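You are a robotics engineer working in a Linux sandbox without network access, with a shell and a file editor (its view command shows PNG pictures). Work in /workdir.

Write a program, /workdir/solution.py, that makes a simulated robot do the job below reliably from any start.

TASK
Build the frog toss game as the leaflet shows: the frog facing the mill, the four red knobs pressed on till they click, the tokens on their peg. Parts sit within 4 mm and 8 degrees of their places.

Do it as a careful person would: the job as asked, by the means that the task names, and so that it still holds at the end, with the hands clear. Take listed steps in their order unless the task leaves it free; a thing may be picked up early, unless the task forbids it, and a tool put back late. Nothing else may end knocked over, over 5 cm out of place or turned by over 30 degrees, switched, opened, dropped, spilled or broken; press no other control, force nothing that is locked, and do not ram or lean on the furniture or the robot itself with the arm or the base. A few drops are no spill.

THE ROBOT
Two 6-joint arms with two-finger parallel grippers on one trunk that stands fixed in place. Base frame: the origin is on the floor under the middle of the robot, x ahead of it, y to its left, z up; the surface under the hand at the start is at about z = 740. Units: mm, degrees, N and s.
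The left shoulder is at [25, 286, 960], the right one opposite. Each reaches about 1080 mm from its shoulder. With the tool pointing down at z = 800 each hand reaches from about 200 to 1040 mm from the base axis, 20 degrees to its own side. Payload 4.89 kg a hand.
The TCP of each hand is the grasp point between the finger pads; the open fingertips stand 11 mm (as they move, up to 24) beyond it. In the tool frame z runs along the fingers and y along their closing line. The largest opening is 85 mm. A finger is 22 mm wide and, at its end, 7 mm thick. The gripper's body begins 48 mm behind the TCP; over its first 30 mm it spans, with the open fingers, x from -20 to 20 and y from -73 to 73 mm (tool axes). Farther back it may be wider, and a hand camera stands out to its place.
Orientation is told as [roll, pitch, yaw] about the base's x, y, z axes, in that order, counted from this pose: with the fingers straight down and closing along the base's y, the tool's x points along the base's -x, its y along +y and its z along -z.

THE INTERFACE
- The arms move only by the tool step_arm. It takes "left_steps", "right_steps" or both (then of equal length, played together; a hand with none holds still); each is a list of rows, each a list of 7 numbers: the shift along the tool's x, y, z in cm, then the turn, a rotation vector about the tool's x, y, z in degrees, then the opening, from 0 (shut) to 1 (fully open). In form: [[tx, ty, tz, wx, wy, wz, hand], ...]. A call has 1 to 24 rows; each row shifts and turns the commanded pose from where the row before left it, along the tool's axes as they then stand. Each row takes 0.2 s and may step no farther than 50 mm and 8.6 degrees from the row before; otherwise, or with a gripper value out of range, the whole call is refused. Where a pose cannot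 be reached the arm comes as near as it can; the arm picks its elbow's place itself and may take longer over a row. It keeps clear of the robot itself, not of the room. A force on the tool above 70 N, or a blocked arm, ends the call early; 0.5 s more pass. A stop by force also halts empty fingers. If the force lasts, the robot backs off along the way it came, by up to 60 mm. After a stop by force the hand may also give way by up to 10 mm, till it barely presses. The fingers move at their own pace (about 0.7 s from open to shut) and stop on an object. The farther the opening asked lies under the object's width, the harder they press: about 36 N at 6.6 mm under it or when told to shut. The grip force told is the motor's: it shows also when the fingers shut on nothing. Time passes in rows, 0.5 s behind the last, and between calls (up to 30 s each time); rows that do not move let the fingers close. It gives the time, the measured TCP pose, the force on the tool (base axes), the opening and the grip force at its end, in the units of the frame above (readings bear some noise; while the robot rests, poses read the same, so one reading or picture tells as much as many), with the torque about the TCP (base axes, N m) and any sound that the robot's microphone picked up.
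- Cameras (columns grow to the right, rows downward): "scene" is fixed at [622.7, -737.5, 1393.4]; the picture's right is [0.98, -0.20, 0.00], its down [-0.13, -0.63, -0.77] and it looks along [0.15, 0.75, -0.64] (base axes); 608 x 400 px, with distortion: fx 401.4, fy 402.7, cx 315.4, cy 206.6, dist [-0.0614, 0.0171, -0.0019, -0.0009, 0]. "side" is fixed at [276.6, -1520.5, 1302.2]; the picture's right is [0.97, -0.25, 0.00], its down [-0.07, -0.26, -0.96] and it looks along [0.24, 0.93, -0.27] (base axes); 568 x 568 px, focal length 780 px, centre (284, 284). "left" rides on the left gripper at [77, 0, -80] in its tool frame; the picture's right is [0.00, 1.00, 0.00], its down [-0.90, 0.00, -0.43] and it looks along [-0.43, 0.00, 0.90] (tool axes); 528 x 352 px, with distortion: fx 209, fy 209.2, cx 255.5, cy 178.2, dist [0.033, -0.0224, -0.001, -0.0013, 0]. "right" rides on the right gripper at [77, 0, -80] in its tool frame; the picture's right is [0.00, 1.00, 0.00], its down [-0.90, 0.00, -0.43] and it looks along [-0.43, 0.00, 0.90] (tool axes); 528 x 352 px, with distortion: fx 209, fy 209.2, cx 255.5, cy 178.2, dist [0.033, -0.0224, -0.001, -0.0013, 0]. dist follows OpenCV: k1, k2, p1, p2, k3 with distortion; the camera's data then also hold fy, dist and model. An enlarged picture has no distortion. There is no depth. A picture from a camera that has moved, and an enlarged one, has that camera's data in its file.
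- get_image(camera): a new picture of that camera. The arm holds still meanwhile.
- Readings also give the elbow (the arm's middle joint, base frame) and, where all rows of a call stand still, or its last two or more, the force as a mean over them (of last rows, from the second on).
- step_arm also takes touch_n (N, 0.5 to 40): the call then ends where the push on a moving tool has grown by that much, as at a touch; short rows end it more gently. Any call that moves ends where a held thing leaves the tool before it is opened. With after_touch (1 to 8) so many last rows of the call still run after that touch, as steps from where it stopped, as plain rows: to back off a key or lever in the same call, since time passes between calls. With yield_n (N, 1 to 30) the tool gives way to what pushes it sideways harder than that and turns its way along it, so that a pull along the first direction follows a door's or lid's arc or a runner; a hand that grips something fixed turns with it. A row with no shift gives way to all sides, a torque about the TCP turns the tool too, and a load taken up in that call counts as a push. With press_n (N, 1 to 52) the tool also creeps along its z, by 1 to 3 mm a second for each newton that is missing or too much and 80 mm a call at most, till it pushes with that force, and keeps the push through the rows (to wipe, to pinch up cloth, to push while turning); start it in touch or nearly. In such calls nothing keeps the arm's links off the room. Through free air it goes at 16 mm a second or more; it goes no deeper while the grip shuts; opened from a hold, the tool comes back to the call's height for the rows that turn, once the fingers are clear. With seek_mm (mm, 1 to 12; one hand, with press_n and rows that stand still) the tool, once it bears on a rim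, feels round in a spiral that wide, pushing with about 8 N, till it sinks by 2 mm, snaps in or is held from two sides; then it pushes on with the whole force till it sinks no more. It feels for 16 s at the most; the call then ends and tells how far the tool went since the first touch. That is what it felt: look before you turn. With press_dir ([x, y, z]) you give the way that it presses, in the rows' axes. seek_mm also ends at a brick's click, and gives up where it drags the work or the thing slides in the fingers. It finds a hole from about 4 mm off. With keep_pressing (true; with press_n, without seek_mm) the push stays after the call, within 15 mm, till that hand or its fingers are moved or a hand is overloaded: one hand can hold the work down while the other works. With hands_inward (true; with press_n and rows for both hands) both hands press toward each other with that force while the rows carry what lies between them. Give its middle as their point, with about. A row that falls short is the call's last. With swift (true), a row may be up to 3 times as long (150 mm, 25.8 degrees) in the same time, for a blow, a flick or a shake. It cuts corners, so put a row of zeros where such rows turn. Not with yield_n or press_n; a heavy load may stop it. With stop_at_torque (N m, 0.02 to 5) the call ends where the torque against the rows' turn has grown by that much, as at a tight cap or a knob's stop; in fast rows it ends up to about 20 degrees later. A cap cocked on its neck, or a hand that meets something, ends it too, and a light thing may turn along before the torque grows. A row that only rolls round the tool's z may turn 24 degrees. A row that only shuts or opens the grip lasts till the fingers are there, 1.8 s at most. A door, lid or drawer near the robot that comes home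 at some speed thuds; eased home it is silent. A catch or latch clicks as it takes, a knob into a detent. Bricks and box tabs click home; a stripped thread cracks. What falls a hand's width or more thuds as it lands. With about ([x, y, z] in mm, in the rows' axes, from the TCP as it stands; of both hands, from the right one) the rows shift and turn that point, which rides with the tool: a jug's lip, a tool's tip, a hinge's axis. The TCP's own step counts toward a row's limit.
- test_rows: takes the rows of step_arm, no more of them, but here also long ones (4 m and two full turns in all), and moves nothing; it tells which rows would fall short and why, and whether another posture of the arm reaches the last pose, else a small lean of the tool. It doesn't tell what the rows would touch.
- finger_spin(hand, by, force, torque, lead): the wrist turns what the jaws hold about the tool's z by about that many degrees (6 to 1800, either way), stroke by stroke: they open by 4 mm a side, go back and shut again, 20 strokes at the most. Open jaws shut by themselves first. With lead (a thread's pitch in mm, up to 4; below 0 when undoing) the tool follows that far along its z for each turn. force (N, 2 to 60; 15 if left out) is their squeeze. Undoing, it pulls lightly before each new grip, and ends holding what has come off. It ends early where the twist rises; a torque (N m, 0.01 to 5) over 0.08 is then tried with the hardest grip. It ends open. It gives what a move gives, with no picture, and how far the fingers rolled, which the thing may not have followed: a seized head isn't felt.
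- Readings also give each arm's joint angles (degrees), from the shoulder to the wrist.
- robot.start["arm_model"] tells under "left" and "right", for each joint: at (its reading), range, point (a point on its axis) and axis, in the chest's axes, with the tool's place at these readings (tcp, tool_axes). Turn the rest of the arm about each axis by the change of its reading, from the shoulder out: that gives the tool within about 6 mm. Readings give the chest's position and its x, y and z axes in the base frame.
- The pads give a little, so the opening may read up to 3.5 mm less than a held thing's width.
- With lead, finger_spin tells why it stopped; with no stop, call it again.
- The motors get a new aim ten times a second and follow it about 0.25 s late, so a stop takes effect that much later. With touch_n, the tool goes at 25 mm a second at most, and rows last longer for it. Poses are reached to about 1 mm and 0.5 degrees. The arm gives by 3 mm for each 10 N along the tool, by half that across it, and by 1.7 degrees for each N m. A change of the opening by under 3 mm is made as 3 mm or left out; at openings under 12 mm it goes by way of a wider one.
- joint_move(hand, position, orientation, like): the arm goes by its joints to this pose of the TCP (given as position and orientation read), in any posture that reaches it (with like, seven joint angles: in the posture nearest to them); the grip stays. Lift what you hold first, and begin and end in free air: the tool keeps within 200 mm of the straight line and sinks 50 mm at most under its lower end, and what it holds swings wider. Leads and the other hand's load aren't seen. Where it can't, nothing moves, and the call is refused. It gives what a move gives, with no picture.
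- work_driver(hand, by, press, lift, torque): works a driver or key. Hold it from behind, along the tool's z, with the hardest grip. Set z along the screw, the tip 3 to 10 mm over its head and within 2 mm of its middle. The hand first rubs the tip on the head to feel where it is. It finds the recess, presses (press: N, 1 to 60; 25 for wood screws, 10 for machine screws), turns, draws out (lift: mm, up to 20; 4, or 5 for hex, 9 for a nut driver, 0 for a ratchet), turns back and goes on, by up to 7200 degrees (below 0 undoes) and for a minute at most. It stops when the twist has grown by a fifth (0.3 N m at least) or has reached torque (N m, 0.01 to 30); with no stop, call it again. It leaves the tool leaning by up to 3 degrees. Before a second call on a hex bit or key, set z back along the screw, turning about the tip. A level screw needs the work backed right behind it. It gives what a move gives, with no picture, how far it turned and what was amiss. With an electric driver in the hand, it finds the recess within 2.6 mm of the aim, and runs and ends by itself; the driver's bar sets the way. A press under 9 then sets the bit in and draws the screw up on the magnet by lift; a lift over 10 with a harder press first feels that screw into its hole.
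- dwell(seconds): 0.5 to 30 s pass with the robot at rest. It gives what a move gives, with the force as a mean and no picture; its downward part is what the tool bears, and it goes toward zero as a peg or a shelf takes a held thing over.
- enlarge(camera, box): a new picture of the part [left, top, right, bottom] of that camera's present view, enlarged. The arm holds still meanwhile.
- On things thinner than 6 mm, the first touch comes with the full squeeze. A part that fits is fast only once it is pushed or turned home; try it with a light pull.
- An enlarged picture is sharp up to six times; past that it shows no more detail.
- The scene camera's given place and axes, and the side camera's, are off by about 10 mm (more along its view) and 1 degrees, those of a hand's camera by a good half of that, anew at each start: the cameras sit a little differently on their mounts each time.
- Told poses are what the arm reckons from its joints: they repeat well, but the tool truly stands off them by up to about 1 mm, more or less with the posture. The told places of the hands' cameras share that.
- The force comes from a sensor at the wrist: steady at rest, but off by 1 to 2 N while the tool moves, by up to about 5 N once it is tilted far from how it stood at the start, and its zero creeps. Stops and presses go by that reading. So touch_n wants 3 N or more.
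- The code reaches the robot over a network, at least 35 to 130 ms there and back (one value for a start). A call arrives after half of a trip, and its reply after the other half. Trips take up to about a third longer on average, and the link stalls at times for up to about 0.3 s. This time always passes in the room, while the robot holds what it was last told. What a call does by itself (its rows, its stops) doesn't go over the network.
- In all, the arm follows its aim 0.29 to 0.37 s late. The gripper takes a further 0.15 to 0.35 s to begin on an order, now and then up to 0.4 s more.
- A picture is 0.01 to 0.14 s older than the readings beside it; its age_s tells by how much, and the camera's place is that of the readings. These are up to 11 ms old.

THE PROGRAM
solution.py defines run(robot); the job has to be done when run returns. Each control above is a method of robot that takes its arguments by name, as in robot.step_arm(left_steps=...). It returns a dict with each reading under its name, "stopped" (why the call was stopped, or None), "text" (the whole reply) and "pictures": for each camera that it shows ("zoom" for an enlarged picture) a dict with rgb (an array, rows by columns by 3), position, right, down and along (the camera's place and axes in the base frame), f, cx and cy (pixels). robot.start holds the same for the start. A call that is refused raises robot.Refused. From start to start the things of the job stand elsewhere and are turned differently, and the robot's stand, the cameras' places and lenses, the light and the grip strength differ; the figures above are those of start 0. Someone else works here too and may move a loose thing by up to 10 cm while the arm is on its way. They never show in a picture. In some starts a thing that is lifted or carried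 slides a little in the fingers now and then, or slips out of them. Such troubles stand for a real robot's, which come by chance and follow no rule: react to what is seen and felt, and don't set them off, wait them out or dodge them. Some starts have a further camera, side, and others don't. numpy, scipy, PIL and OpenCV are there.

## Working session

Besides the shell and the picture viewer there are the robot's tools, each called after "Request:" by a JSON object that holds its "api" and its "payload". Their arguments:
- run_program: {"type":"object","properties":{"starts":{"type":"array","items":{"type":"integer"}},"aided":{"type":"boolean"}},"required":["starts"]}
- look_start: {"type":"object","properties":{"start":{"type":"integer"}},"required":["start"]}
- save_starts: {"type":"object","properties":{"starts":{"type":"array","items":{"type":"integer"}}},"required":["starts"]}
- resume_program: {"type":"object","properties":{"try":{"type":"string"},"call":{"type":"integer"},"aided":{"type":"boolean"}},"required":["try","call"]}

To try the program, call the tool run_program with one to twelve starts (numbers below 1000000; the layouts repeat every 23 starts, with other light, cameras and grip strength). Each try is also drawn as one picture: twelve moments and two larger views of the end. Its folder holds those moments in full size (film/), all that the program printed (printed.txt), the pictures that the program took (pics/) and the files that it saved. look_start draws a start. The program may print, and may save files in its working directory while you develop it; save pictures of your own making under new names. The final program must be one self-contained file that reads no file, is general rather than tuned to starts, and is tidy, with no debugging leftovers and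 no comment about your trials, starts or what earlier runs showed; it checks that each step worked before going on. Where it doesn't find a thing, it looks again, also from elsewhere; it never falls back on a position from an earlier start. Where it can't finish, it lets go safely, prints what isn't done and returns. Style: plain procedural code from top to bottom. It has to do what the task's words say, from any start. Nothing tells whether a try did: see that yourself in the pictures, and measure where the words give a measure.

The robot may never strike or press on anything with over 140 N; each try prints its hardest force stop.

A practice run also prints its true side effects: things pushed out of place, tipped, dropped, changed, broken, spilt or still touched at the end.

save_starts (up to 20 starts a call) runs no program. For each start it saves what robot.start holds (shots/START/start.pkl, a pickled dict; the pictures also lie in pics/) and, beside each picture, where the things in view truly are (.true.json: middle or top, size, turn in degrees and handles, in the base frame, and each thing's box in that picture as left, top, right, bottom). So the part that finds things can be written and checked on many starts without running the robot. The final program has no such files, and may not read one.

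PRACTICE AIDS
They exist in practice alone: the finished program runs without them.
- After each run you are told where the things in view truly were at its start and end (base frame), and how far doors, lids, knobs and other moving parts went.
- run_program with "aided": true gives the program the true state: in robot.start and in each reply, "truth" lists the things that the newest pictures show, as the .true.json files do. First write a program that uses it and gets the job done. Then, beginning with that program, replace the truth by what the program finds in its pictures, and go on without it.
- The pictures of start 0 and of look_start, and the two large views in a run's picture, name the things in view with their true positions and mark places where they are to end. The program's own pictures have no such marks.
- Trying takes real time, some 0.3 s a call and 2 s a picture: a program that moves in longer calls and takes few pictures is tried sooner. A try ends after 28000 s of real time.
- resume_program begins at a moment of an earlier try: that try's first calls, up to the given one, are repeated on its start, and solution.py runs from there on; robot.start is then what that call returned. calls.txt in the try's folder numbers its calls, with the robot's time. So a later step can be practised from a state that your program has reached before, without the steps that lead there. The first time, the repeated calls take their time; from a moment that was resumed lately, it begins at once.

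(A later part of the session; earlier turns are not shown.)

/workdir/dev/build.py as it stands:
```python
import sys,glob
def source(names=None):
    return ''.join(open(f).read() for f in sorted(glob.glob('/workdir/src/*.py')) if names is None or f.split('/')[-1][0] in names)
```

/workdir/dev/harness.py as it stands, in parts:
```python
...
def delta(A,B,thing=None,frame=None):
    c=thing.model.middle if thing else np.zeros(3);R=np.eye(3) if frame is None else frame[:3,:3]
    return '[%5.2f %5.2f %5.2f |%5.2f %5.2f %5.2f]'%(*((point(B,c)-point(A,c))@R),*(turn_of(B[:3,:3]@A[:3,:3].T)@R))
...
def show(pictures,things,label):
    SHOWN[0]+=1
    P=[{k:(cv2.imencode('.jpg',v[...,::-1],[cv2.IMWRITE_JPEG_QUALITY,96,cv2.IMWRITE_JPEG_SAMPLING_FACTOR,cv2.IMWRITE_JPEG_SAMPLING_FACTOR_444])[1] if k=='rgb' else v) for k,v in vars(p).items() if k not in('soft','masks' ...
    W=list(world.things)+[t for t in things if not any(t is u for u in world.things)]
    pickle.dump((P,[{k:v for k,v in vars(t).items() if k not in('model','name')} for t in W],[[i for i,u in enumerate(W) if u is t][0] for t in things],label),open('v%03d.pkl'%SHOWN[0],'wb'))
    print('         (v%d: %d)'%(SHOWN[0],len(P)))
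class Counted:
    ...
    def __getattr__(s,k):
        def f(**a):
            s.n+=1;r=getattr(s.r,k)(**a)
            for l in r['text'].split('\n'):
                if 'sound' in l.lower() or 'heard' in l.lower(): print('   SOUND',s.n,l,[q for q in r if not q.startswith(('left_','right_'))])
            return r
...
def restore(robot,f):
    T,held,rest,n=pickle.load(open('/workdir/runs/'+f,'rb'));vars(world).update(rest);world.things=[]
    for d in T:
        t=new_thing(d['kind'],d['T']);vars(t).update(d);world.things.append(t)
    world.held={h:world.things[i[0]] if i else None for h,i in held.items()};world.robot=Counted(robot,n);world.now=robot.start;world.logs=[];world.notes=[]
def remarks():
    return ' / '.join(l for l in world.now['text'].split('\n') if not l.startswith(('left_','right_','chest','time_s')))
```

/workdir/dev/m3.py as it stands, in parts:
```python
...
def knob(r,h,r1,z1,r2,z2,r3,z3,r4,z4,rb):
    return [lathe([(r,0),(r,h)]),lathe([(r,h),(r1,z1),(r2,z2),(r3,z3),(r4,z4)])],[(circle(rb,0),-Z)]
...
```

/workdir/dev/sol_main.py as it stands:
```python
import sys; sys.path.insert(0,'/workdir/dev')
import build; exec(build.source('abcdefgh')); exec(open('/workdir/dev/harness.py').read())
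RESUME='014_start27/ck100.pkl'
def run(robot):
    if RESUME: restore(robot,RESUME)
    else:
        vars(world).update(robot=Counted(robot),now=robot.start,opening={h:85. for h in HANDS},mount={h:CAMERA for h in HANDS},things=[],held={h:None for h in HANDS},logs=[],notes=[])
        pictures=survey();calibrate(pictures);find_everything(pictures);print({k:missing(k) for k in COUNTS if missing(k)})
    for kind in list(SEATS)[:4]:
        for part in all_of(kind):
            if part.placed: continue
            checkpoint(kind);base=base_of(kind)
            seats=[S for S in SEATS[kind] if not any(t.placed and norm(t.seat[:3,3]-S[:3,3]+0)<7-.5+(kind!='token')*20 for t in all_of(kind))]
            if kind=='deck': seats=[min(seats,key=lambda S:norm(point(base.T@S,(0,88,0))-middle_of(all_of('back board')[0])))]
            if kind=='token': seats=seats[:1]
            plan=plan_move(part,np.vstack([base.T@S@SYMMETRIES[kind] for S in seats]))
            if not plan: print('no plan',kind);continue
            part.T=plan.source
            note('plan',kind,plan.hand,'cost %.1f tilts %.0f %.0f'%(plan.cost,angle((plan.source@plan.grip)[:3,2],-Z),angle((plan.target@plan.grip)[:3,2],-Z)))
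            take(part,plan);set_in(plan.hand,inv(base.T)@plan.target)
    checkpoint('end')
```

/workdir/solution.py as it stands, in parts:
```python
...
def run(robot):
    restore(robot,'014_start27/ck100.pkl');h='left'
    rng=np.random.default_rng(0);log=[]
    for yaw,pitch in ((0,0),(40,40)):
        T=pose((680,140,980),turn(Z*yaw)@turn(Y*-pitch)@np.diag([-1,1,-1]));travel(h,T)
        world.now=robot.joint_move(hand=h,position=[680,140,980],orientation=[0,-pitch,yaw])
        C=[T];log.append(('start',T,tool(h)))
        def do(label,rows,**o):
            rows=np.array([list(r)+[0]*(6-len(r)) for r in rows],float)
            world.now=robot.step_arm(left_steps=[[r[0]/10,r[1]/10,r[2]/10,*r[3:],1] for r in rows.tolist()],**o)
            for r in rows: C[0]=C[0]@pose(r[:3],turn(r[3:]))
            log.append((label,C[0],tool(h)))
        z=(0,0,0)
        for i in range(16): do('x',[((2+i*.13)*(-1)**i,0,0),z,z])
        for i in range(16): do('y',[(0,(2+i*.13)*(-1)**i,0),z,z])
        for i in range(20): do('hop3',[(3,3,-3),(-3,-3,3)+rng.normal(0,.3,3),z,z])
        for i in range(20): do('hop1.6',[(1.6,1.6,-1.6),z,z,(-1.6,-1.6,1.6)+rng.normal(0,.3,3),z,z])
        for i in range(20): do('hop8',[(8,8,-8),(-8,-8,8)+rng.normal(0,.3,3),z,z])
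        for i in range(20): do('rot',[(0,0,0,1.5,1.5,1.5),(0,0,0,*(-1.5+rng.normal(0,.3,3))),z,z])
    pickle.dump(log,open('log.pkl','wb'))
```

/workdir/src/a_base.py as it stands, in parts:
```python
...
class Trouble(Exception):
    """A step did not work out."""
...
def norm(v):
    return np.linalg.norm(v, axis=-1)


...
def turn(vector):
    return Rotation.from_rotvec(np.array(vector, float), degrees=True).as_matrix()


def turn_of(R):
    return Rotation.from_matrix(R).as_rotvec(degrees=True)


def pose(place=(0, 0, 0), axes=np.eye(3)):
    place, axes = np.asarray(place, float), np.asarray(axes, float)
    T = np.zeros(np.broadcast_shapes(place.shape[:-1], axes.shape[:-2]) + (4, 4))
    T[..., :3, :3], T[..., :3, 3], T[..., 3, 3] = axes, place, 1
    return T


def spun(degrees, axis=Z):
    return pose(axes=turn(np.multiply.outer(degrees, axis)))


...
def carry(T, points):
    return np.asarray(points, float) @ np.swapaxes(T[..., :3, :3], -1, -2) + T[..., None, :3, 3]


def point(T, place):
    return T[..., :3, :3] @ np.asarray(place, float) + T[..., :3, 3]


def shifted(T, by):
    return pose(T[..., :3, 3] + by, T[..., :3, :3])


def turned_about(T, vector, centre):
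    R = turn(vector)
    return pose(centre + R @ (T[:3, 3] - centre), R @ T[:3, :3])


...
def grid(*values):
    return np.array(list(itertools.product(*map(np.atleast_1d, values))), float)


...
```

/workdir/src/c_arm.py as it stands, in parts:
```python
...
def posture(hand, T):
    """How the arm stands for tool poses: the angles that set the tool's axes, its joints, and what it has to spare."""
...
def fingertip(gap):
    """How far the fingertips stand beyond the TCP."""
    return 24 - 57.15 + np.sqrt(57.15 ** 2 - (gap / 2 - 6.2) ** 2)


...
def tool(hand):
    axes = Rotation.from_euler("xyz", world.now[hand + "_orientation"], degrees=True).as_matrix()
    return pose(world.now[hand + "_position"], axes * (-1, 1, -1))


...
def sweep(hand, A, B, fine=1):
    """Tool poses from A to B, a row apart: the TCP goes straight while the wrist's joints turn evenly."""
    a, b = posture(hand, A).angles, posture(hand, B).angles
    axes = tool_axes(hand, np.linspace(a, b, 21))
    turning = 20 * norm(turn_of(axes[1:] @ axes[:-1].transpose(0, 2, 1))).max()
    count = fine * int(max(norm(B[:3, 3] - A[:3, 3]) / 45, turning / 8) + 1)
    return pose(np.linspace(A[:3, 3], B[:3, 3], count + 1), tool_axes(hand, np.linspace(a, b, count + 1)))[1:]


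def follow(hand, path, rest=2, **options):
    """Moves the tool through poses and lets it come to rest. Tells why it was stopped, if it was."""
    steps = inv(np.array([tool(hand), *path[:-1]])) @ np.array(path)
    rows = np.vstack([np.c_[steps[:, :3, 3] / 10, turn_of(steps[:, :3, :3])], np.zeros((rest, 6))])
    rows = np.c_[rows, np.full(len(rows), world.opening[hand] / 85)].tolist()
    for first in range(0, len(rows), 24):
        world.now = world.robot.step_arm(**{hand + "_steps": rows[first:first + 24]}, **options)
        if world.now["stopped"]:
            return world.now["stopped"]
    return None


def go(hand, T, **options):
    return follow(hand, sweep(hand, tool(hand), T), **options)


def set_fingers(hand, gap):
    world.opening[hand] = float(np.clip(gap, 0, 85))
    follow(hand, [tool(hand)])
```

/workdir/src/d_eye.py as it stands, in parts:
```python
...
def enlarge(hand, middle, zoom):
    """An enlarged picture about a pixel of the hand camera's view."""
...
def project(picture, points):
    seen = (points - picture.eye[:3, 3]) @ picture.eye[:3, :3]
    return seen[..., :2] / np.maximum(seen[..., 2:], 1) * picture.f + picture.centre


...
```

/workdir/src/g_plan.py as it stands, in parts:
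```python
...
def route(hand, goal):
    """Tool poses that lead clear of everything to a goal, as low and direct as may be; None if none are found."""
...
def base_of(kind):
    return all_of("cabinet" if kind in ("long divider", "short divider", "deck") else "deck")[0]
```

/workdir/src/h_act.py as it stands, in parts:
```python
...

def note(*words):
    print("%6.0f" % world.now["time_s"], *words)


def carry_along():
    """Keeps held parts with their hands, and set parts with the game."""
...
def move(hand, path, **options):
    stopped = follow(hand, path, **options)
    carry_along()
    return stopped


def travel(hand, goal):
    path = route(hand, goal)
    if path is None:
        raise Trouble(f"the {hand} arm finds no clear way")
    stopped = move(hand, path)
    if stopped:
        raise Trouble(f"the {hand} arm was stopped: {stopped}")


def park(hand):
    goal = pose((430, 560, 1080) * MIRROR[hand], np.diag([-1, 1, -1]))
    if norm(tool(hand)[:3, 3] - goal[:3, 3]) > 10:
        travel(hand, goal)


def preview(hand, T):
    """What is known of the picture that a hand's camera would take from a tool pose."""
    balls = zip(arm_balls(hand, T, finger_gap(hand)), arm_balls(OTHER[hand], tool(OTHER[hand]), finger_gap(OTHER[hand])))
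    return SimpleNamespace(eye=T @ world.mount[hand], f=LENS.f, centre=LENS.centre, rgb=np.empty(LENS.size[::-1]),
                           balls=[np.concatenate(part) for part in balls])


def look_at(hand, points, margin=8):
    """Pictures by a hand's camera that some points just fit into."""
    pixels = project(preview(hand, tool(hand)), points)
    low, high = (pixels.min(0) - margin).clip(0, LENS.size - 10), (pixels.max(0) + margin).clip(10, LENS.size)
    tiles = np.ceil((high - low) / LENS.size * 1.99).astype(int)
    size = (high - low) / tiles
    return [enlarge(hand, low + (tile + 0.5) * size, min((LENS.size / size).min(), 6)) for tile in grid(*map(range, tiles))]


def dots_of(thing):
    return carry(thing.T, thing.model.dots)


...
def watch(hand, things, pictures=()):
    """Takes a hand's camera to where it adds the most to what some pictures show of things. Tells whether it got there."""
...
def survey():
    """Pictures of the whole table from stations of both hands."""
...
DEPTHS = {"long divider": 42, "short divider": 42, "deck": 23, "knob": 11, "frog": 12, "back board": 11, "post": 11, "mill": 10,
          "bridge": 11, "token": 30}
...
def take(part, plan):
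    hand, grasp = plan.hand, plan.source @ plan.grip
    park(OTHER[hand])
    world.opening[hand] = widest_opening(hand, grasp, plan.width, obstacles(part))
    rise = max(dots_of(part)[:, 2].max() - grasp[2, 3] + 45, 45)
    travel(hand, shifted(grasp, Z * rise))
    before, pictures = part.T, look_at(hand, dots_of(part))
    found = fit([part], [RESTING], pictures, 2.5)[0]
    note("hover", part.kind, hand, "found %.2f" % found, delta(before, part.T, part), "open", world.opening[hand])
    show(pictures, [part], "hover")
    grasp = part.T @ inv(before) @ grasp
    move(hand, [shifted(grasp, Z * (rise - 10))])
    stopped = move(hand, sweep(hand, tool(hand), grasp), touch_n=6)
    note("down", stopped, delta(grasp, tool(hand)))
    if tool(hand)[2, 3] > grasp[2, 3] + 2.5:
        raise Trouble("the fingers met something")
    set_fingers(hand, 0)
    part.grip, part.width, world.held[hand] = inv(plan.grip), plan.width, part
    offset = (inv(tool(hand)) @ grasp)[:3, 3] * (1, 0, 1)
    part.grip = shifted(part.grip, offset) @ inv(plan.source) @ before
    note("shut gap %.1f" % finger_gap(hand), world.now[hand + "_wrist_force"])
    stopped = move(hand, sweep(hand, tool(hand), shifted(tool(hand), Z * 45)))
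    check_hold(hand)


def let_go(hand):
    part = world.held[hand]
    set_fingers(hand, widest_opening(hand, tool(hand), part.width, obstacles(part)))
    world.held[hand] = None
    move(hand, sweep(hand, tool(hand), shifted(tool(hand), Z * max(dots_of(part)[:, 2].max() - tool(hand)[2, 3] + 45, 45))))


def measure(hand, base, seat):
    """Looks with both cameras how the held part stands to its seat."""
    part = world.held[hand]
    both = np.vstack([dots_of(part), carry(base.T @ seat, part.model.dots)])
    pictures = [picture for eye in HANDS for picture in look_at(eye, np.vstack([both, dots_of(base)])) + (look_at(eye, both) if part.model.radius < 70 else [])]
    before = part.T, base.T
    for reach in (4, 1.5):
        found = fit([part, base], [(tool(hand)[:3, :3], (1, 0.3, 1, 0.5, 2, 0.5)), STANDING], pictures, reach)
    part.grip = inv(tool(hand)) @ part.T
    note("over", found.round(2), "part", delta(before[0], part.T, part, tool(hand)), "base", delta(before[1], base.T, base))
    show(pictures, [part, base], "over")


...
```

View /workdir/m.png

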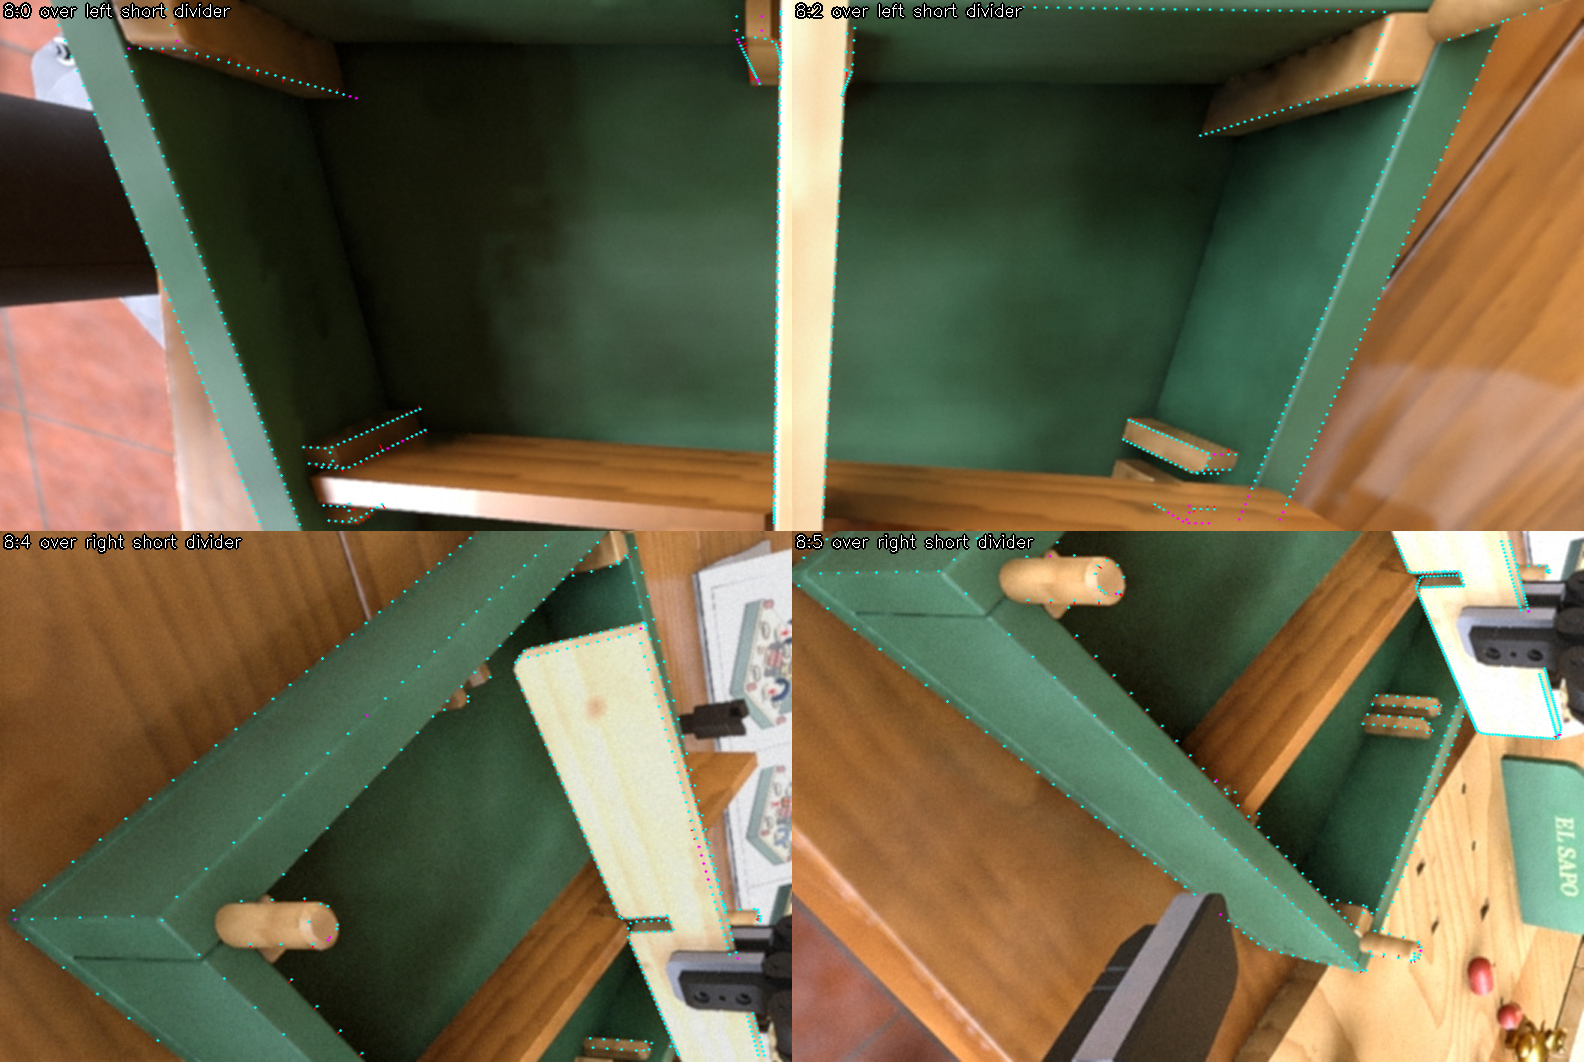

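```bash
cd /workdir; python - <<'E'
s=open('src/c_arm.py').read()
a=s.index("def follow(")
s=s[:a]+'''def follow(hand, path, **options):
    """Moves the tool through poses and lets it come to rest. Tells why it was stopped, if it was."""
    steps = inv(np.array([world.aim[hand], *path[:-1]])) @ np.array(path)
    rows = np.vstack([np.c_[steps[:, :3, 3] / 10, turn_of(steps[:, :3, :3])], np.zeros((2, 6))])
    rows = np.c_[rows, np.full(len(rows), world.opening[hand] / 85)].tolist()
    for first in range(0, len(rows), 24):
        world.now = world.robot.step_arm(**{hand + "_steps": rows[first:first + 24]}, **options)
        if world.now["stopped"]:
            break
    shift, twist = tool(hand)[:3, 3] - path[-1][:3, 3], turn_of(tool(hand)[:3, :3] @ path[-1][:3, :3].T)
    arrived = not world.now["stopped"] and norm(shift) < 1.3 and norm(twist) < 0.7
    world.aim[hand] = pose(path[-1][:3, 3] + shift / 6, turn(twist / 6) @ path[-1][:3, :3]) if arrived else tool(hand)
    return world.now["stopped"]


def set_fingers(hand, gap):
    world.opening[hand] = float(np.clip(gap, 0, 85))
    follow(hand, [world.aim[hand]])
'''
s=s.replace("turning / 8) + 1)","turning / 7.5) + 1)")
open('src/c_arm.py','w').write(s)

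s=open('src/h_act.py').read()
a=s.index("def measure(")
s=s[:a]+'''def go(hand, T, **options):
    return move(hand, sweep(hand, tool(hand), T), **options)


def lower(hand, T, step, force=4):
    """Goes straight to a pose, so many mm a row, till something is touched. Tells whether it was."""
    count = int(norm(T[:3, 3] - tool(hand)[:3, 3]) / step + 1)
    return bool(move(hand, pose(np.linspace(world.aim[hand][:3, 3], T[:3, 3], count + 1)[1:], T[:3, :3]), touch_n=force))


def look_with_both(part, base):
    """Pictures by both cameras of a part and of what it goes onto."""
    pictures = [picture for hand in HANDS for picture in look_at(hand, np.vstack([dots_of(part), dots_of(base)]))]
    return pictures + [picture for hand in HANDS if part.model.radius < 70 for picture in look_at(hand, dots_of(part), 14)]


def measure(hand, base):
    """Looks how the held part sits in the fingers and where its base stands."""
    part, T = world.held[hand], tool(hand)
    pictures, before, results = look_with_both(part, base), (part.T, base.T), []
    pinch = point(T, Z * (fingertip(part.width) - 8))
    for pitch in (0, -5, 5, -12, 12, -22, 22):
        part.T, base.T = turned_about(before[0], T[:3, 1] * pitch, pinch), before[1]
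        for reach in (6, 3, 1.5):
            found = fit([part, base], [(T[:3, :3], (1.5, 0.4, 1.5, 0.7, 4, 0.7)), STANDING], pictures, reach)
        results.append((found[0] - 0.03 * bool(pitch), found, part.T, base.T))
        if max(result[0] for result in results) > 0.66:
            break
    _, found, part.T, base.T = max(results, key=lambda result: result[0])
    part.grip = inv(T) @ part.T
    carry_along()
    note("look", found.round(2), len(results), "part", delta(before[0], part.T, part, T), "base", delta(before[1], base.T, base))
    show(pictures, [part, base], "over")


def foot_offset(part, T):
    """How far the foot of a part lies from where it would at another pose: sideways at the most, and upward at the most."""
    foot = part.model.corners[part.model.corners[:, 2] < part.model.low[2] + 2.1]
    offsets = carry(part.T, foot) - carry(T, foot)
    return norm(offsets[:, :2]).max(), offsets[:, 2].max()


def nearest_like(part, T):
    """Of the poses in which a part looks as it does at T, the one that is turned least from its own."""
    poses = T @ SYMMETRIES[part.kind]
    return poses[np.einsum("nij,ij->n", poses[:, :3, :3], part.T[:3, :3]).argmax()]


def line_up(hand, T):
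    """Brings the held part to a pose. The arm's steps are coarse, so it comes up to it anew till it is close."""
    part = world.held[hand]
    goal = T @ inv(part.grip)
    go(hand, goal)
    for count in range(8):
        if norm((part.T - T)[:2, 3]) < 0.2 + 0.03 * count:
            break
        move(hand, [shifted(goal, (2, 2, 2)), goal])


def set_in(hand, seat):
    part = world.held[hand]
    base, depth = base_of(part.kind), DEPTHS[part.kind] - (seat[2, 3] - 16 if part.kind == "token" else 0)

    def above(height):
        return shifted(base.T @ seat, Z * height)

    travel(hand, above(depth + 14) @ inv(part.grip))
    note("watch", watch(OTHER[hand], [part, base], [preview(hand, tool(hand))]), tool(OTHER[hand])[:3, 3])
    measure(hand, base)
    for attempt in range(6):
        for _ in range(3):
            go(hand, above(depth + 5) @ inv(part.grip))
            before = part.T, base.T
            measure(hand, base)
            if foot_offset(part, base.T @ inv(before[1]) @ before[0])[0] < 0.6:
                break
        line_up(hand, above(depth + 2))
        note("lined", delta(above(depth + 2), part.T), "foot %.2f" % foot_offset(part, above(0))[0])
        touched = lower(hand, above(depth - 5) @ inv(part.grip), 1)
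        note("entry", touched, delta(above(depth), part.T), world.now[hand + "_wrist_force"])
        if not touched and part.model.radius > 70:
            measure(hand, base)
            touched = foot_offset(part, above(depth - 5))[1] > 2.5
        if touched and attempt % 2 and part.model.radius < 70:
            move(hand, [tool(hand)], press_n=10, seek_mm=2, press_dir=(-tool(hand)[2, :3]).tolist())
            note("seek", delta(above(depth), part.T), remarks())
            touched = part.T[2, 3] > above(depth - 3)[2, 3]
        if not touched:
            touched = lower(hand, shifted(world.aim[hand], Z * (above(-1)[2, 3] - part.T[2, 3])), 1.5, 6)
            note("down", touched, delta(above(0), part.T), world.now[hand + "_wrist_force"])
            measure(hand, base)
            if foot_offset(part, above(0))[1] < (8 if part.kind == "knob" else 2.5):
                break
        go(hand, shifted(tool(hand), Z * (above(depth + 5)[2, 3] - dots_of(part)[:, 2].min() + part.model.low[2])))
    else:
        raise Trouble(f"the {part.kind} does not go in")
    let_go(hand)
    pictures = look_with_both(part, base)
    found = fit([part, base], [(np.eye(3), (1, 1, 3, 3, 3, 3)), STANDING], pictures, 2.5)
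    note("set", part.kind, "attempt", attempt, found, delta(base.T @ seat, part.T, part, base.T))
    show(pictures, [part, base], "set")
    if part.kind == "knob":
        press(hand, part, seat)
    part.placed, part.seat = True, seat
    carry_along()


def press(hand, knob, seat):
    base = base_of("knob")
    top = point(base.T @ seat, Z * 25)
    world.opening[hand] = 0
    tools = pose(top, (ANY_TURN @ spun(180, Y))[:, :3, :3]) @ pose(-Z * fingertip(0))
    goal = tools[(posture(hand, tools).spare - 0.1 * norm(turn_of(tools[:, :3, :3] @ tool(hand)[:3, :3].T))).argmax()]
    travel(hand, shifted(goal, Z * 25))
    go(hand, shifted(goal, Z * 12))
    lower(hand, shifted(goal, -Z * 3), 2)
    note("knob touch", delta(goal, tool(hand)), world.now[hand + "_wrist_force"])
    for force in (15, 30, 50):
        move(hand, [tool(hand)] * 4, press_n=force)
        note("pressed", force, delta(goal, tool(hand)), world.now[hand + "_wrist_force"], remarks())
    go(hand, shifted(goal, Z * 25))
    note("up", delta(shifted(goal, Z * 25), tool(hand)))
    pictures = look_with_both(knob, base)
    found = fit([knob, base], [(np.eye(3), (1, 1, 3, 3, 3, 3)), STANDING], pictures, 4)
    note("knob", found, delta(base.T @ seat, knob.T, knob))
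    show(pictures, [knob, base], "knob")
'''
s=s.replace('''    move(hand, [shifted(grasp, Z * (rise - 10))])
    stopped = move(hand, sweep(hand, tool(hand), grasp), touch_n=6)
''','''    show(pictures, [part], "hover")
    go(hand, shifted(grasp, Z * (rise - 25)))
    stopped = lower(hand, grasp, 4, 5)
''').replace('''    show(pictures, [part], "hover")
    grasp = part.T''','''    grasp = part.T''')
open('src/h_act.py','w').write(s)
s=open('dev/harness.py').read()
s=s.replace("world.logs=[];world.notes=[]","world.logs=[];world.notes=[]\n    if not hasattr(world,'aim'): world.aim={h:tool(h) for h in HANDS}")
s=s.replace("if not l.startswith(('left_','right_','chest','time_s'))","if not l.startswith(('left_','right_','chest','time_s','left joints','right joints'))")
s=s.replace(",l,[q for q in r if not q.startswith(('left_','right_'))])",",l)")
open('dev/harness.py','w').write(s)
s=open('dev/sol_main.py').read()
s=s.replace("list(SEATS)[:4]","SEATS").replace("        pictures=survey()","        world.aim={h:tool(h) for h in HANDS}\n        pictures=survey()")
open('solution.py','w').write(s)
open('dev/log.sh','w').write('''#!/bin/bash
# log.sh [run prefix] : compact log
d=$(ls -d /workdir/runs/$1* | tail -1); echo $d; sed -z 's/\\n *(v\\([0-9]*\\): [0-9]*)/ v\\1/g' $d/printed.txt | sed 's/  */ /g; s/\\([ [|-]\\)0\\./\\1./g' | cut -c1-${2:-170}
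''')
E
chmod +x dev/log.sh
```

```text
(no output)
```

Request:
{"api": "resume_program", "payload": {"try": "014_start27", "call": 100}}

```text
start 27: the program crashed; ended at 326 s after 275 calls; force stops 0; side effects: none; picture: runs/019_start27/film.png
truly, at the start (base frame, mm): green game cabinet middle [669.0, 139.0, 776.0], turned -161.0 degrees; long divider middle [866.0, 388.0, 767.0], turned -93.0 degrees; short divider middle [822.0, 390.0, 767.0], turned -93.0 degrees; cream game deck middle [643.0, 410.0, 763.0], turned 5.0 degrees; green back board middle [835.0, -155.0, 790.0], turned -90.0 degrees; brass frog middle [795.0, -370.0, 767.0], turned 96.0 degrees; black mill post middle [902.0, 177.0, 762.0], turned -40.0 degrees; blue bridge middle [520.0, -155.0, 768.0], turned -92.0 degrees; black mill post middle [908.0, -37.0, 762.0], turned -159.0 degrees; blue bridge middle [947.0, -217.0, 768.0], turned -167.0 degrees; red paddle mill middle [663.0, -335.0, 754.0], turned 24.0 degrees; brass token middle [573.0, -80.0, 769.0], turned -90.0 degrees; brass token middle [573.0, -155.0, 769.0], turned -90.0 degrees; brass token middle [573.0, -230.0, 769.0], turned -90.0 degrees; red corner knob middle [755.0, -270.0, 765.0], turned -46.0 degrees; red corner knob middle [578.0, -302.0, 753.0], turned 70.0 degrees
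truly, at the end (base frame, mm): green game cabinet middle [669.0, 139.0, 776.0], turned -161.0 degrees; long divider middle [669.0, 139.0, 767.0], turned -161.0 degrees; short divider middle [669.0, 139.0, 767.0], turned -71.0 degrees; cream game deck middle [669.0, 140.0, 813.0], turned -161.0 degrees; green back board middle [835.0, -155.0, 790.0], turned -90.0 degrees; brass frog middle [795.0, -370.0, 767.0], turned 96.0 degrees; black mill post middle [902.0, 177.0, 762.0], turned -40.0 degrees; blue bridge middle [520.0, -155.0, 768.0], turned -92.0 degrees; black mill post middle [908.0, -37.0, 762.0], turned -159.0 degrees; blue bridge middle [947.0, -217.0, 768.0], turned -167.0 degrees; red paddle mill middle [663.0, -335.0, 754.0], turned 24.0 degrees; brass token middle [573.0, -80.0, 769.0], turned -90.0 degrees; brass token middle [573.0, -155.0, 769.0], turned -90.0 degrees; brass token middle [573.0, -230.0, 769.0], turned -90.0 degrees; red corner knob middle [744.0, 260.0, 816.0], turned 70.0 degrees; red corner knob middle [578.0, -302.0, 753.0], turned 70.0 degrees

   257 entry True [ 0.14  0.20  0.67 | 0.13  0.09 -0.19] [0.4, 0.0, -2.0]
   260 look [0.8  0.59] 1 part [ 0.02  0.12 -0.24 | 0.01 -0.09  0.00] base [-0.91  0.30 -0.00 | 0.00 -0.00 -0.25]
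         (v23: 5)
   262 look [0.82 0.56] 1 part [ 0.12 -0.04 -0.02 | 0.01 -0.02 -0.01] base [-0.05 -0.16 -0.00 | 0.00 -0.00 -0.01]
         (v24: 5)
   271 lined [-0.32 -0.03 -0.25 | 0.21 -0.09  0.08] foot 0.51
   273 entry False [-0.32 -0.72 -5.03 | 0.09 -0.03  0.18] [1.0, -1.1, -1.8]
   273 look [0.83 0.89] 1 part [ 0.15  0.12  0.60 |-0.04 -0.36  0.04] base [ 0.68  0.02  0.00 | 0.00  0.00  0.18]
         (v25: 5)
   278 down False [-0.12 -0.92  0.68 |-0.00  0.11 -0.04] [0.5, -0.4, 0.7]
   278 look [0.81 0.82] 1 part [-0.20 -0.20 -0.09 |-0.02  0.02 -0.00] base [-0.15 -0.28  0.00 | 0.00  0.00 -0.03]
         (v26: 5)
   282 set deck attempt 4 [0.82 0.83] [-0.26 -0.25 -0.06 |-0.06 -0.02 -0.03]
         (v27: 5)
--- call 328 knob cpu 9
   282 plan knob left cost 6.8 tilts 42 45
   292 hover knob left found 0.90 [-1.79  1.14  0.28 |-1.36 -1.20  0.07] open 42.6
         (v28: 1)
   296 down False [ 0.79  0.36 -0.42 | 0.26  0.24  0.24]
   298 shut gap 18.7 [1.0, 3.5, -2.6]
   310 watch True [722.9 220.7 925.6]
   310 look [0.85 0.88] 1 part [-1.30 -0.04  1.28 | 0.21  0.14  0.29] base [-0.03  0.78  0.00 |-0.00 -0.00 -0.04]
         (v29: 8)
   313 look [0.86 0.89] 1 part [ 0.05 -0.12 -0.15 |-0.12  0.11  0.08] base [ 0.02 -0.18  0.00 |-0.00 -0.00  0.01]
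         (v30: 8)
   315 lined [-0.02 -0.08 -0.23 |-0.25 -0.09  0.20] foot 0.12
   318 entry False [ 0.00 -0.30 -4.50 |-0.31  0.02  0.13] [-4.1, -1.8, -0.4]
   320 down True [-0.22 -0.28  1.77 |-0.25 -0.09  0.20] [-3.3, 0.1, -0.7]
   320 look [0.84 0.92] 1 part [-0.29 -0.11  0.15 |-0.19  0.30  0.18] base [-0.11  0.10  0.00 |-0.00 -0.00 -0.03]
         (v31: 8)
   324 set knob attempt 0 [0.95 0.89] [ 0.17  0.33  1.53 | 0.46 -0.22 -0.97]
         (v32: 8)
Traceback (most recent call last):
  File "solution.py", line 21, in run
    take(part,plan);set_in(plan.hand,inv(base.T)@plan.target)
                    ~~~~~~^^^^^^^^^^^^^^^^^^^^^^^^^^^^^^^^^^^
  File "<string>", line 1403, in set_in
  File "<string>", line 1414, in press
  File "<string>", line 1165, in travel
<run_path>.Trouble: the left arm finds no clear way
```

```bash
cd /workdir; dev/log.sh | head -130
```

```text
/workdir/runs/019_start27
--- call 100 long divider cpu 1
 66 plan long divider left cost 1.3 tilts 0 0
 72 hover long divider left found .86 [-.03 -1.28 .30 | .06 -.17 .05] open 30 v1
 76 down False [ .31 .47 .82 |-.12 .16 .00]
 78 shut gap 5.9 [-.1, .0, 1.2]
 88 watch True [645. 7.6 943.4]
 88 look [.66 .64] 7 part [-1.07 -.03 1.15 | .22 -.44 .06] base [-.44 .11 .00 | .00 .00 .05] v2
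 91 look [.74 .61] 1 part [-.17 .02 -.65 | .11 .00 -.03] base [-.17 -.14 .00 |-.00 .00 -.02] v3
 100 lined [ .27 -.12 .56 |-.09 -.18 -.28] foot .76
 102 entry False [ .37 -.52 -5.14 |-.09 -.18 -.28] [.0, -.8, .2]
 102 look [.77 .69] 1 part [-.57 -.08 -.07 | .03 -.01 -.00] base [ .52 .03 .00 |-.00 .00 -.03] v4
 110 down True [ .26 -.07 .53 |-.14 -.11 -.14] [-.1, .0, 1.9]
 110 look [.76 .74] 1 part [ .03 -.02 .06 |-.35 .12 -.04] base [-.01 .17 .00 |-.00 .00 -.05] v5
 114 set long divider attempt 0 [.81 .68] [-.22 .33 .55 |-.12 .07 -.25] v6
--- call 146 short divider cpu 3
 114 plan short divider left cost 1.6 tilts 0 0
 124 hover short divider left found .72 [-.15 1.32 .06 |-.44 .10 -.11] open 30 v7
 128 down False [ .36 -.39 .31 |-.16 .00 -.13]
 130 shut gap 5.9 [.2, -.3, 1.0]
 142 watch True [515.9 127.9 879. ]
 142 look [.75 .65] 1 part [-.92 .31 .61 | .32 .73 .06] base [ 1.07 .33 .00 |-.00 .00 -.09] v8
 144 look [.81 .65] 1 part [-.02 .14 -.21 | .01 .02 .02] base [-.08 -.30 .00 |-.00 .00 .00] v9
 155 lined [-.02 .02 -.31 | .03 .03 .06] foot .11
 157 entry False [-.12 -.18 -4.81 | .03 .03 .06] [-.2, .3, .3]
 157 look [.82 .65] 1 part [ .05 .13 .17 | .02 -.05 -.04] base [ .05 -.23 .00 |-.00 .00 .03] v10
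 165 down True [ .52 -.11 .15 | .07 .06 .08] [.0, .1, 1.1]
 165 look [.75 .62] 1 part [-.21 -.08 -.07 | .08 .12 -.05] base [ .24 .44 .00 |-.00 .00 -.00] v11
 170 set short divider attempt 0 [.57 .62] [-.31 .58 .35 | .06 -1.08 -.01] v12
--- call 199 deck cpu 5
 170 plan deck left cost 2.0 tilts 0 0
 181 hover deck left found .85 [-.08 .80 .05 |-.15 .07 .04] open 68 v13
 186 down False [ .81 -.28 -.12 | .25 -.12 -.21]
 188 shut gap 44.0 [-.3, -.3, .2]
 201 watch True [581.6 -14.9 987.7]
 201 look [.81 .62] 1 part [-.06 .42 -.42 |-.10 .00 -.19] base [-.44 .71 -.00 | .00 -.00 .01] v14
 203 look [.82 .54] 1 part [-.05 .03 -.09 | .05 -.02 .02] base [ .05 .55 -.00 | .00 -.00 -.13] v15
 205 look [.81 .58] 1 part [ .08 .02 .10 |-.01 -.01 -.01] base [-.15 -.02 -.00 | .00 -.00 -.07] v16
 220 lined [ .64 .07 1.37 | .08 -.17 .12] foot .91
 221 entry True [ .18 -.05 3.37 | .05 -.07 .12] [-.3, -.6, -.9]
 224 look [.8 .59] 1 part [ 1.79 -.04 2.13 | .03 -.24 .14] base [ .05 -.04 -.00 | .00 -.00 .04] v17
 226 look [.83 .61] 1 part [ .01 .05 -.03 | .02 -.02 -.01] base [-.05 .03 -.00 | .00 -.00 -.08] v18
 233 lined [-.13 -.03 .08 | .11 -.08 .02] foot .19
 235 entry True [ .17 -.43 -.12 | .11 -.08 .02] [.6, .4, -2.2]
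 238 look [.83 .59] 1 part [ .06 -.02 .01 |-.04 -.70 -.06] base [-.05 -.04 -.00 | .00 -.00 .07] v19
 245 lined [ .16 .17 -.18 |-.12 .16 .01] foot .27
 246 entry True [ .17 .01 .59 |-.03 .19 .12] [.2, -.4, -2.4]
 249 look [.82 .6 ] 1 part [ .05 .19 .67 |-.01 .05 -.00] base [ 1.13 -.43 .00 | .00 .00 .35] v20
 251 look [.82 .58] 1 part [-.04 -.18 -.38 | .04 -.01 -.00] base [-.19 .33 .00 | .00 .00 -.15] v21
 254 look [.83 .58] 1 part [-.04 -.05 -.00 |-.01 .00 .00] base [ .10 -.05 .00 | .00 .00 .02] v22
 256 lined [ .12 -.04 .13 |-.09 .12 -.20] foot .66
 257 entry True [ .14 .20 .67 | .13 .09 -.19] [.4, .0, -2.0]
 260 look [.8 .59] 1 part [ .02 .12 -.24 | .01 -.09 .00] base [-.91 .30 -.00 | .00 -.00 -.25] v23
 262 look [.82 .56] 1 part [ .12 -.04 -.02 | .01 -.02 -.01] base [-.05 -.16 -.00 | .00 -.00 -.01] v24
 271 lined [-.32 -.03 -.25 | .21 -.09 .08] foot .51
 273 entry False [-.32 -.72 -5.03 | .09 -.03 .18] [1.0, -1.1, -1.8]
 273 look [.83 .89] 1 part [ .15 .12 .60 |-.04 -.36 .04] base [ .68 .02 .00 | .00 .00 .18] v25
 278 down False [-.12 -.92 .68 |-.00 .11 -.04] [.5, -.4, .7]
 278 look [.81 .82] 1 part [-.20 -.20 -.09 |-.02 .02 -.00] base [-.15 -.28 .00 | .00 .00 -.03] v26
 282 set deck attempt 4 [.82 .83] [-.26 -.25 -.06 |-.06 -.02 -.03] v27
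--- call 328 knob cpu 9
 282 plan knob left cost 6.8 tilts 42 45
 292 hover knob left found .90 [-1.79 1.14 .28 |-1.36 -1.20 .07] open 42.6 v28
 296 down False [ .79 .36 -.42 | .26 .24 .24]
 298 shut gap 18.7 [1.0, 3.5, -2.6]
 310 watch True [722.9 220.7 925.6]
 310 look [.85 .88] 1 part [-1.30 -.04 1.28 | .21 .14 .29] base [-.03 .78 .00 |-.00 -.00 -.04] v29
 313 look [.86 .89] 1 part [ .05 -.12 -.15 |-.12 .11 .08] base [ .02 -.18 .00 |-.00 -.00 .01] v30
 315 lined [-.02 -.08 -.23 |-.25 -.09 .20] foot .12
 318 entry False [ .00 -.30 -4.50 |-.31 .02 .13] [-4.1, -1.8, -.4]
 320 down True [-.22 -.28 1.77 |-.25 -.09 .20] [-3.3, .1, -.7]
 320 look [.84 .92] 1 part [-.29 -.11 .15 |-.19 .30 .18] base [-.11 .10 .00 |-.00 -.00 -.03] v31
 324 set knob attempt 0 [.95 .89] [ .17 .33 1.53 | .46 -.22 -.97] v32
Traceback (most recent call last):
 File "solution.py", line 21, in run
 take(part,plan);set_in(plan.hand,inv(base.T)@plan.target)
 ~~~~~~^^^^^^^^^^^^^^^^^^^^^^^^^^^^^^^^^^^
 File "<string>", line 1403, in set_in
 File "<string>", line 1414, in press
 File "<string>", line 1165, in travel
<run_path>.Trouble: the left arm finds no clear way
```

```bash
cd /workdir; OMP_NUM_THREADS=1 python dev/v.py 019 x1.5 19:4 25:4 19:0,2
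```

```text
(no output)
```

View /workdir/m.png

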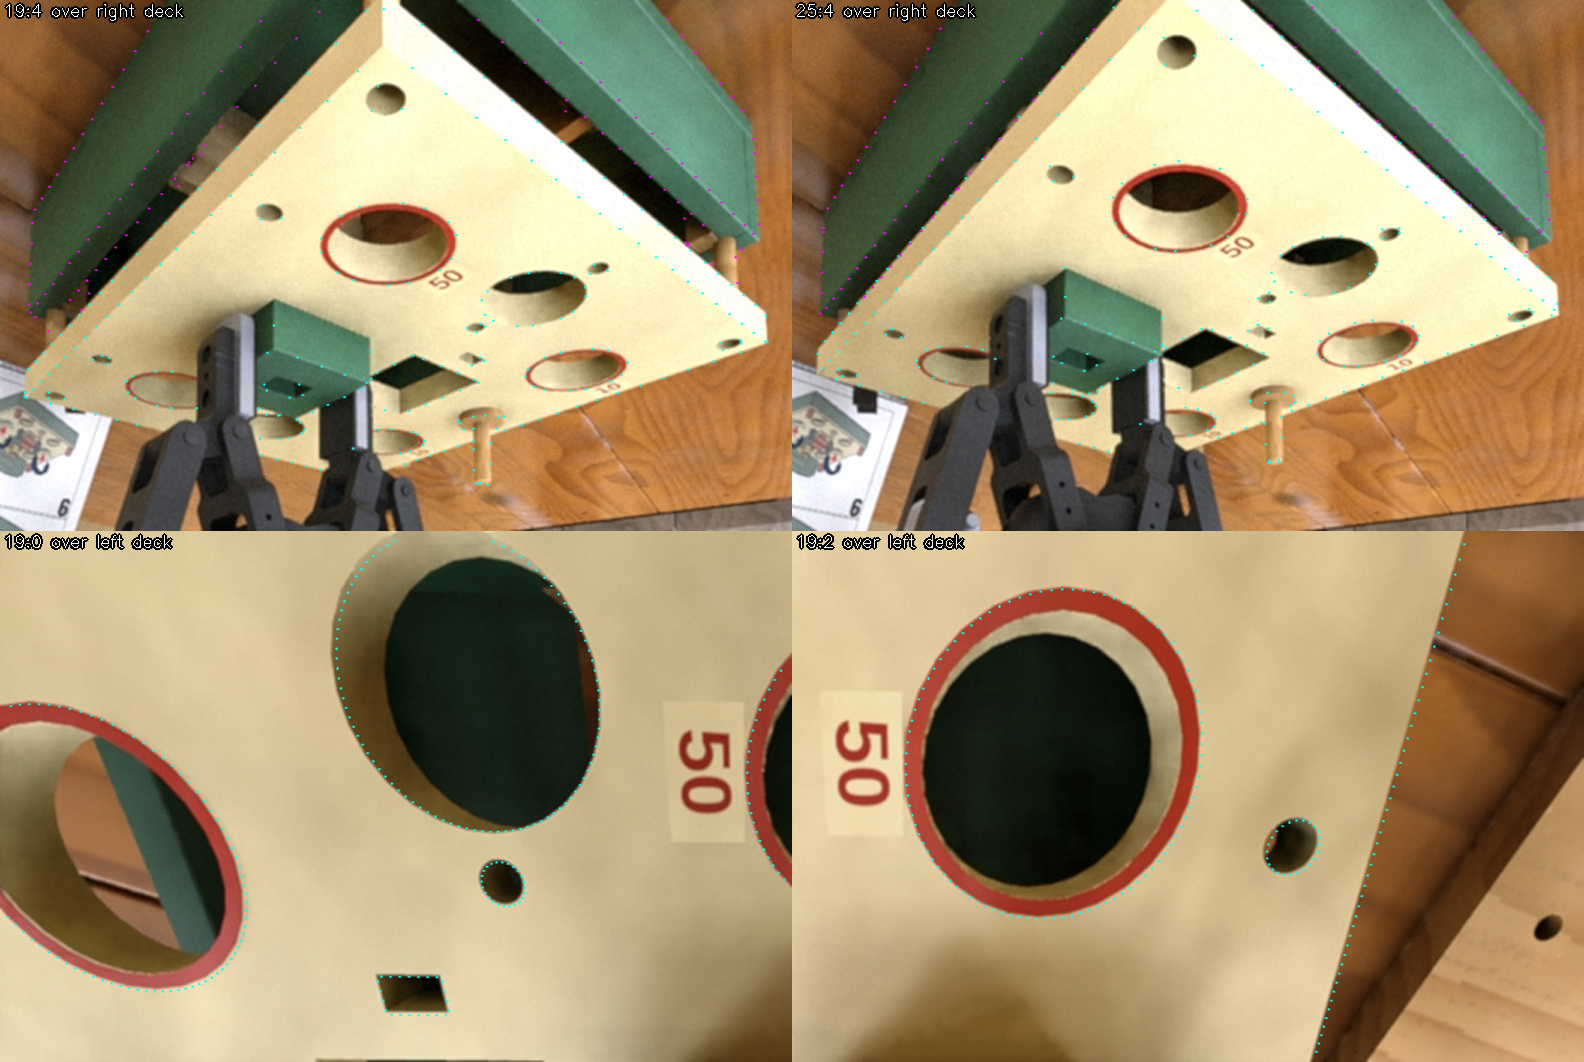

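```bash
cd /workdir; python - <<'E'
s=open('src/h_act.py').read()
a=s.index("def look_at(");b=s.index("def dots_of")
s=s[:a]+'''def look_at(hand, points, detail=2.6):
    """Pictures by a hand's camera that cover some points with about so many pixels to the mm."""
    view = preview(hand, tool(hand))
    pixels = project(view, points)
    low, high = (pixels.min(0) - 10).clip(0, LENS.size - 10), (pixels.max(0) + 10).clip(10, LENS.size)
    zoom = np.clip(detail * norm(points.mean(0) - view.eye[:3, 3]) / LENS.f, 1, 5)
    tiles = np.ceil((high - low) / LENS.size * zoom - 0.1).astype(int).clip(1)
    size = (high - low) / tiles
    return [enlarge(hand, low + (tile + 0.5) * size, min((LENS.size / size).min(), 6)) for tile in grid(*map(range, tiles))]


'''+s[b:]
a=s.index("def look_with_both(");b=s.index("def measure(")
s=s[:a]+'''def look_with_both(part, base):
    """Pictures by both cameras of a part and of what it goes onto."""
    near = np.vstack([dots_of(part), dots_of(part) - Z * 20])
    if part.model.radius > 70:
        return [picture for hand in HANDS for picture in look_at(hand, np.vstack([near, dots_of(base)]))]
    return [picture for hand in HANDS for picture in look_at(hand, near) + look_at(hand, dots_of(base), 1.2)]


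'''+s[b:]
s=s.replace('''    path = route(hand, goal)
    if path is None:
        raise''','''    path = route(hand, goal)
    if path is None and not world.held[OTHER[hand]] and route(OTHER[hand], PARKED[OTHER[hand]]) is not None:
        park(OTHER[hand])
        path = route(hand, goal)
    if path is None:
        raise''')
s=s.replace('''    goal = pose((430, 560, 1080) * MIRROR[hand], np.diag([-1, 1, -1]))
    if norm(tool(hand)[:3, 3] - goal[:3, 3]) > 10:
        travel(hand, goal)''','''    if norm(tool(hand)[:3, 3] - PARKED[hand][:3, 3]) > 10:
        travel(hand, PARKED[hand])''')
s=s.replace("def note(",'''PARKED = {hand: pose((430, 560, 1080) * MIRROR[hand], np.diag([-1, 1, -1])) for hand in HANDS}


def note(''')
s=s.replace("if touched and attempt % 2 and part.model.radius < 70:","if touched and attempt % 2 and 'divider' not in part.kind:")
open('src/h_act.py','w').write(s)
s=open('solution.py').read()
s=s.replace("014_start27/ck100","019_start27/ck328")
open('solution.py','w').write(s)
E
```

```text
(no output)
```

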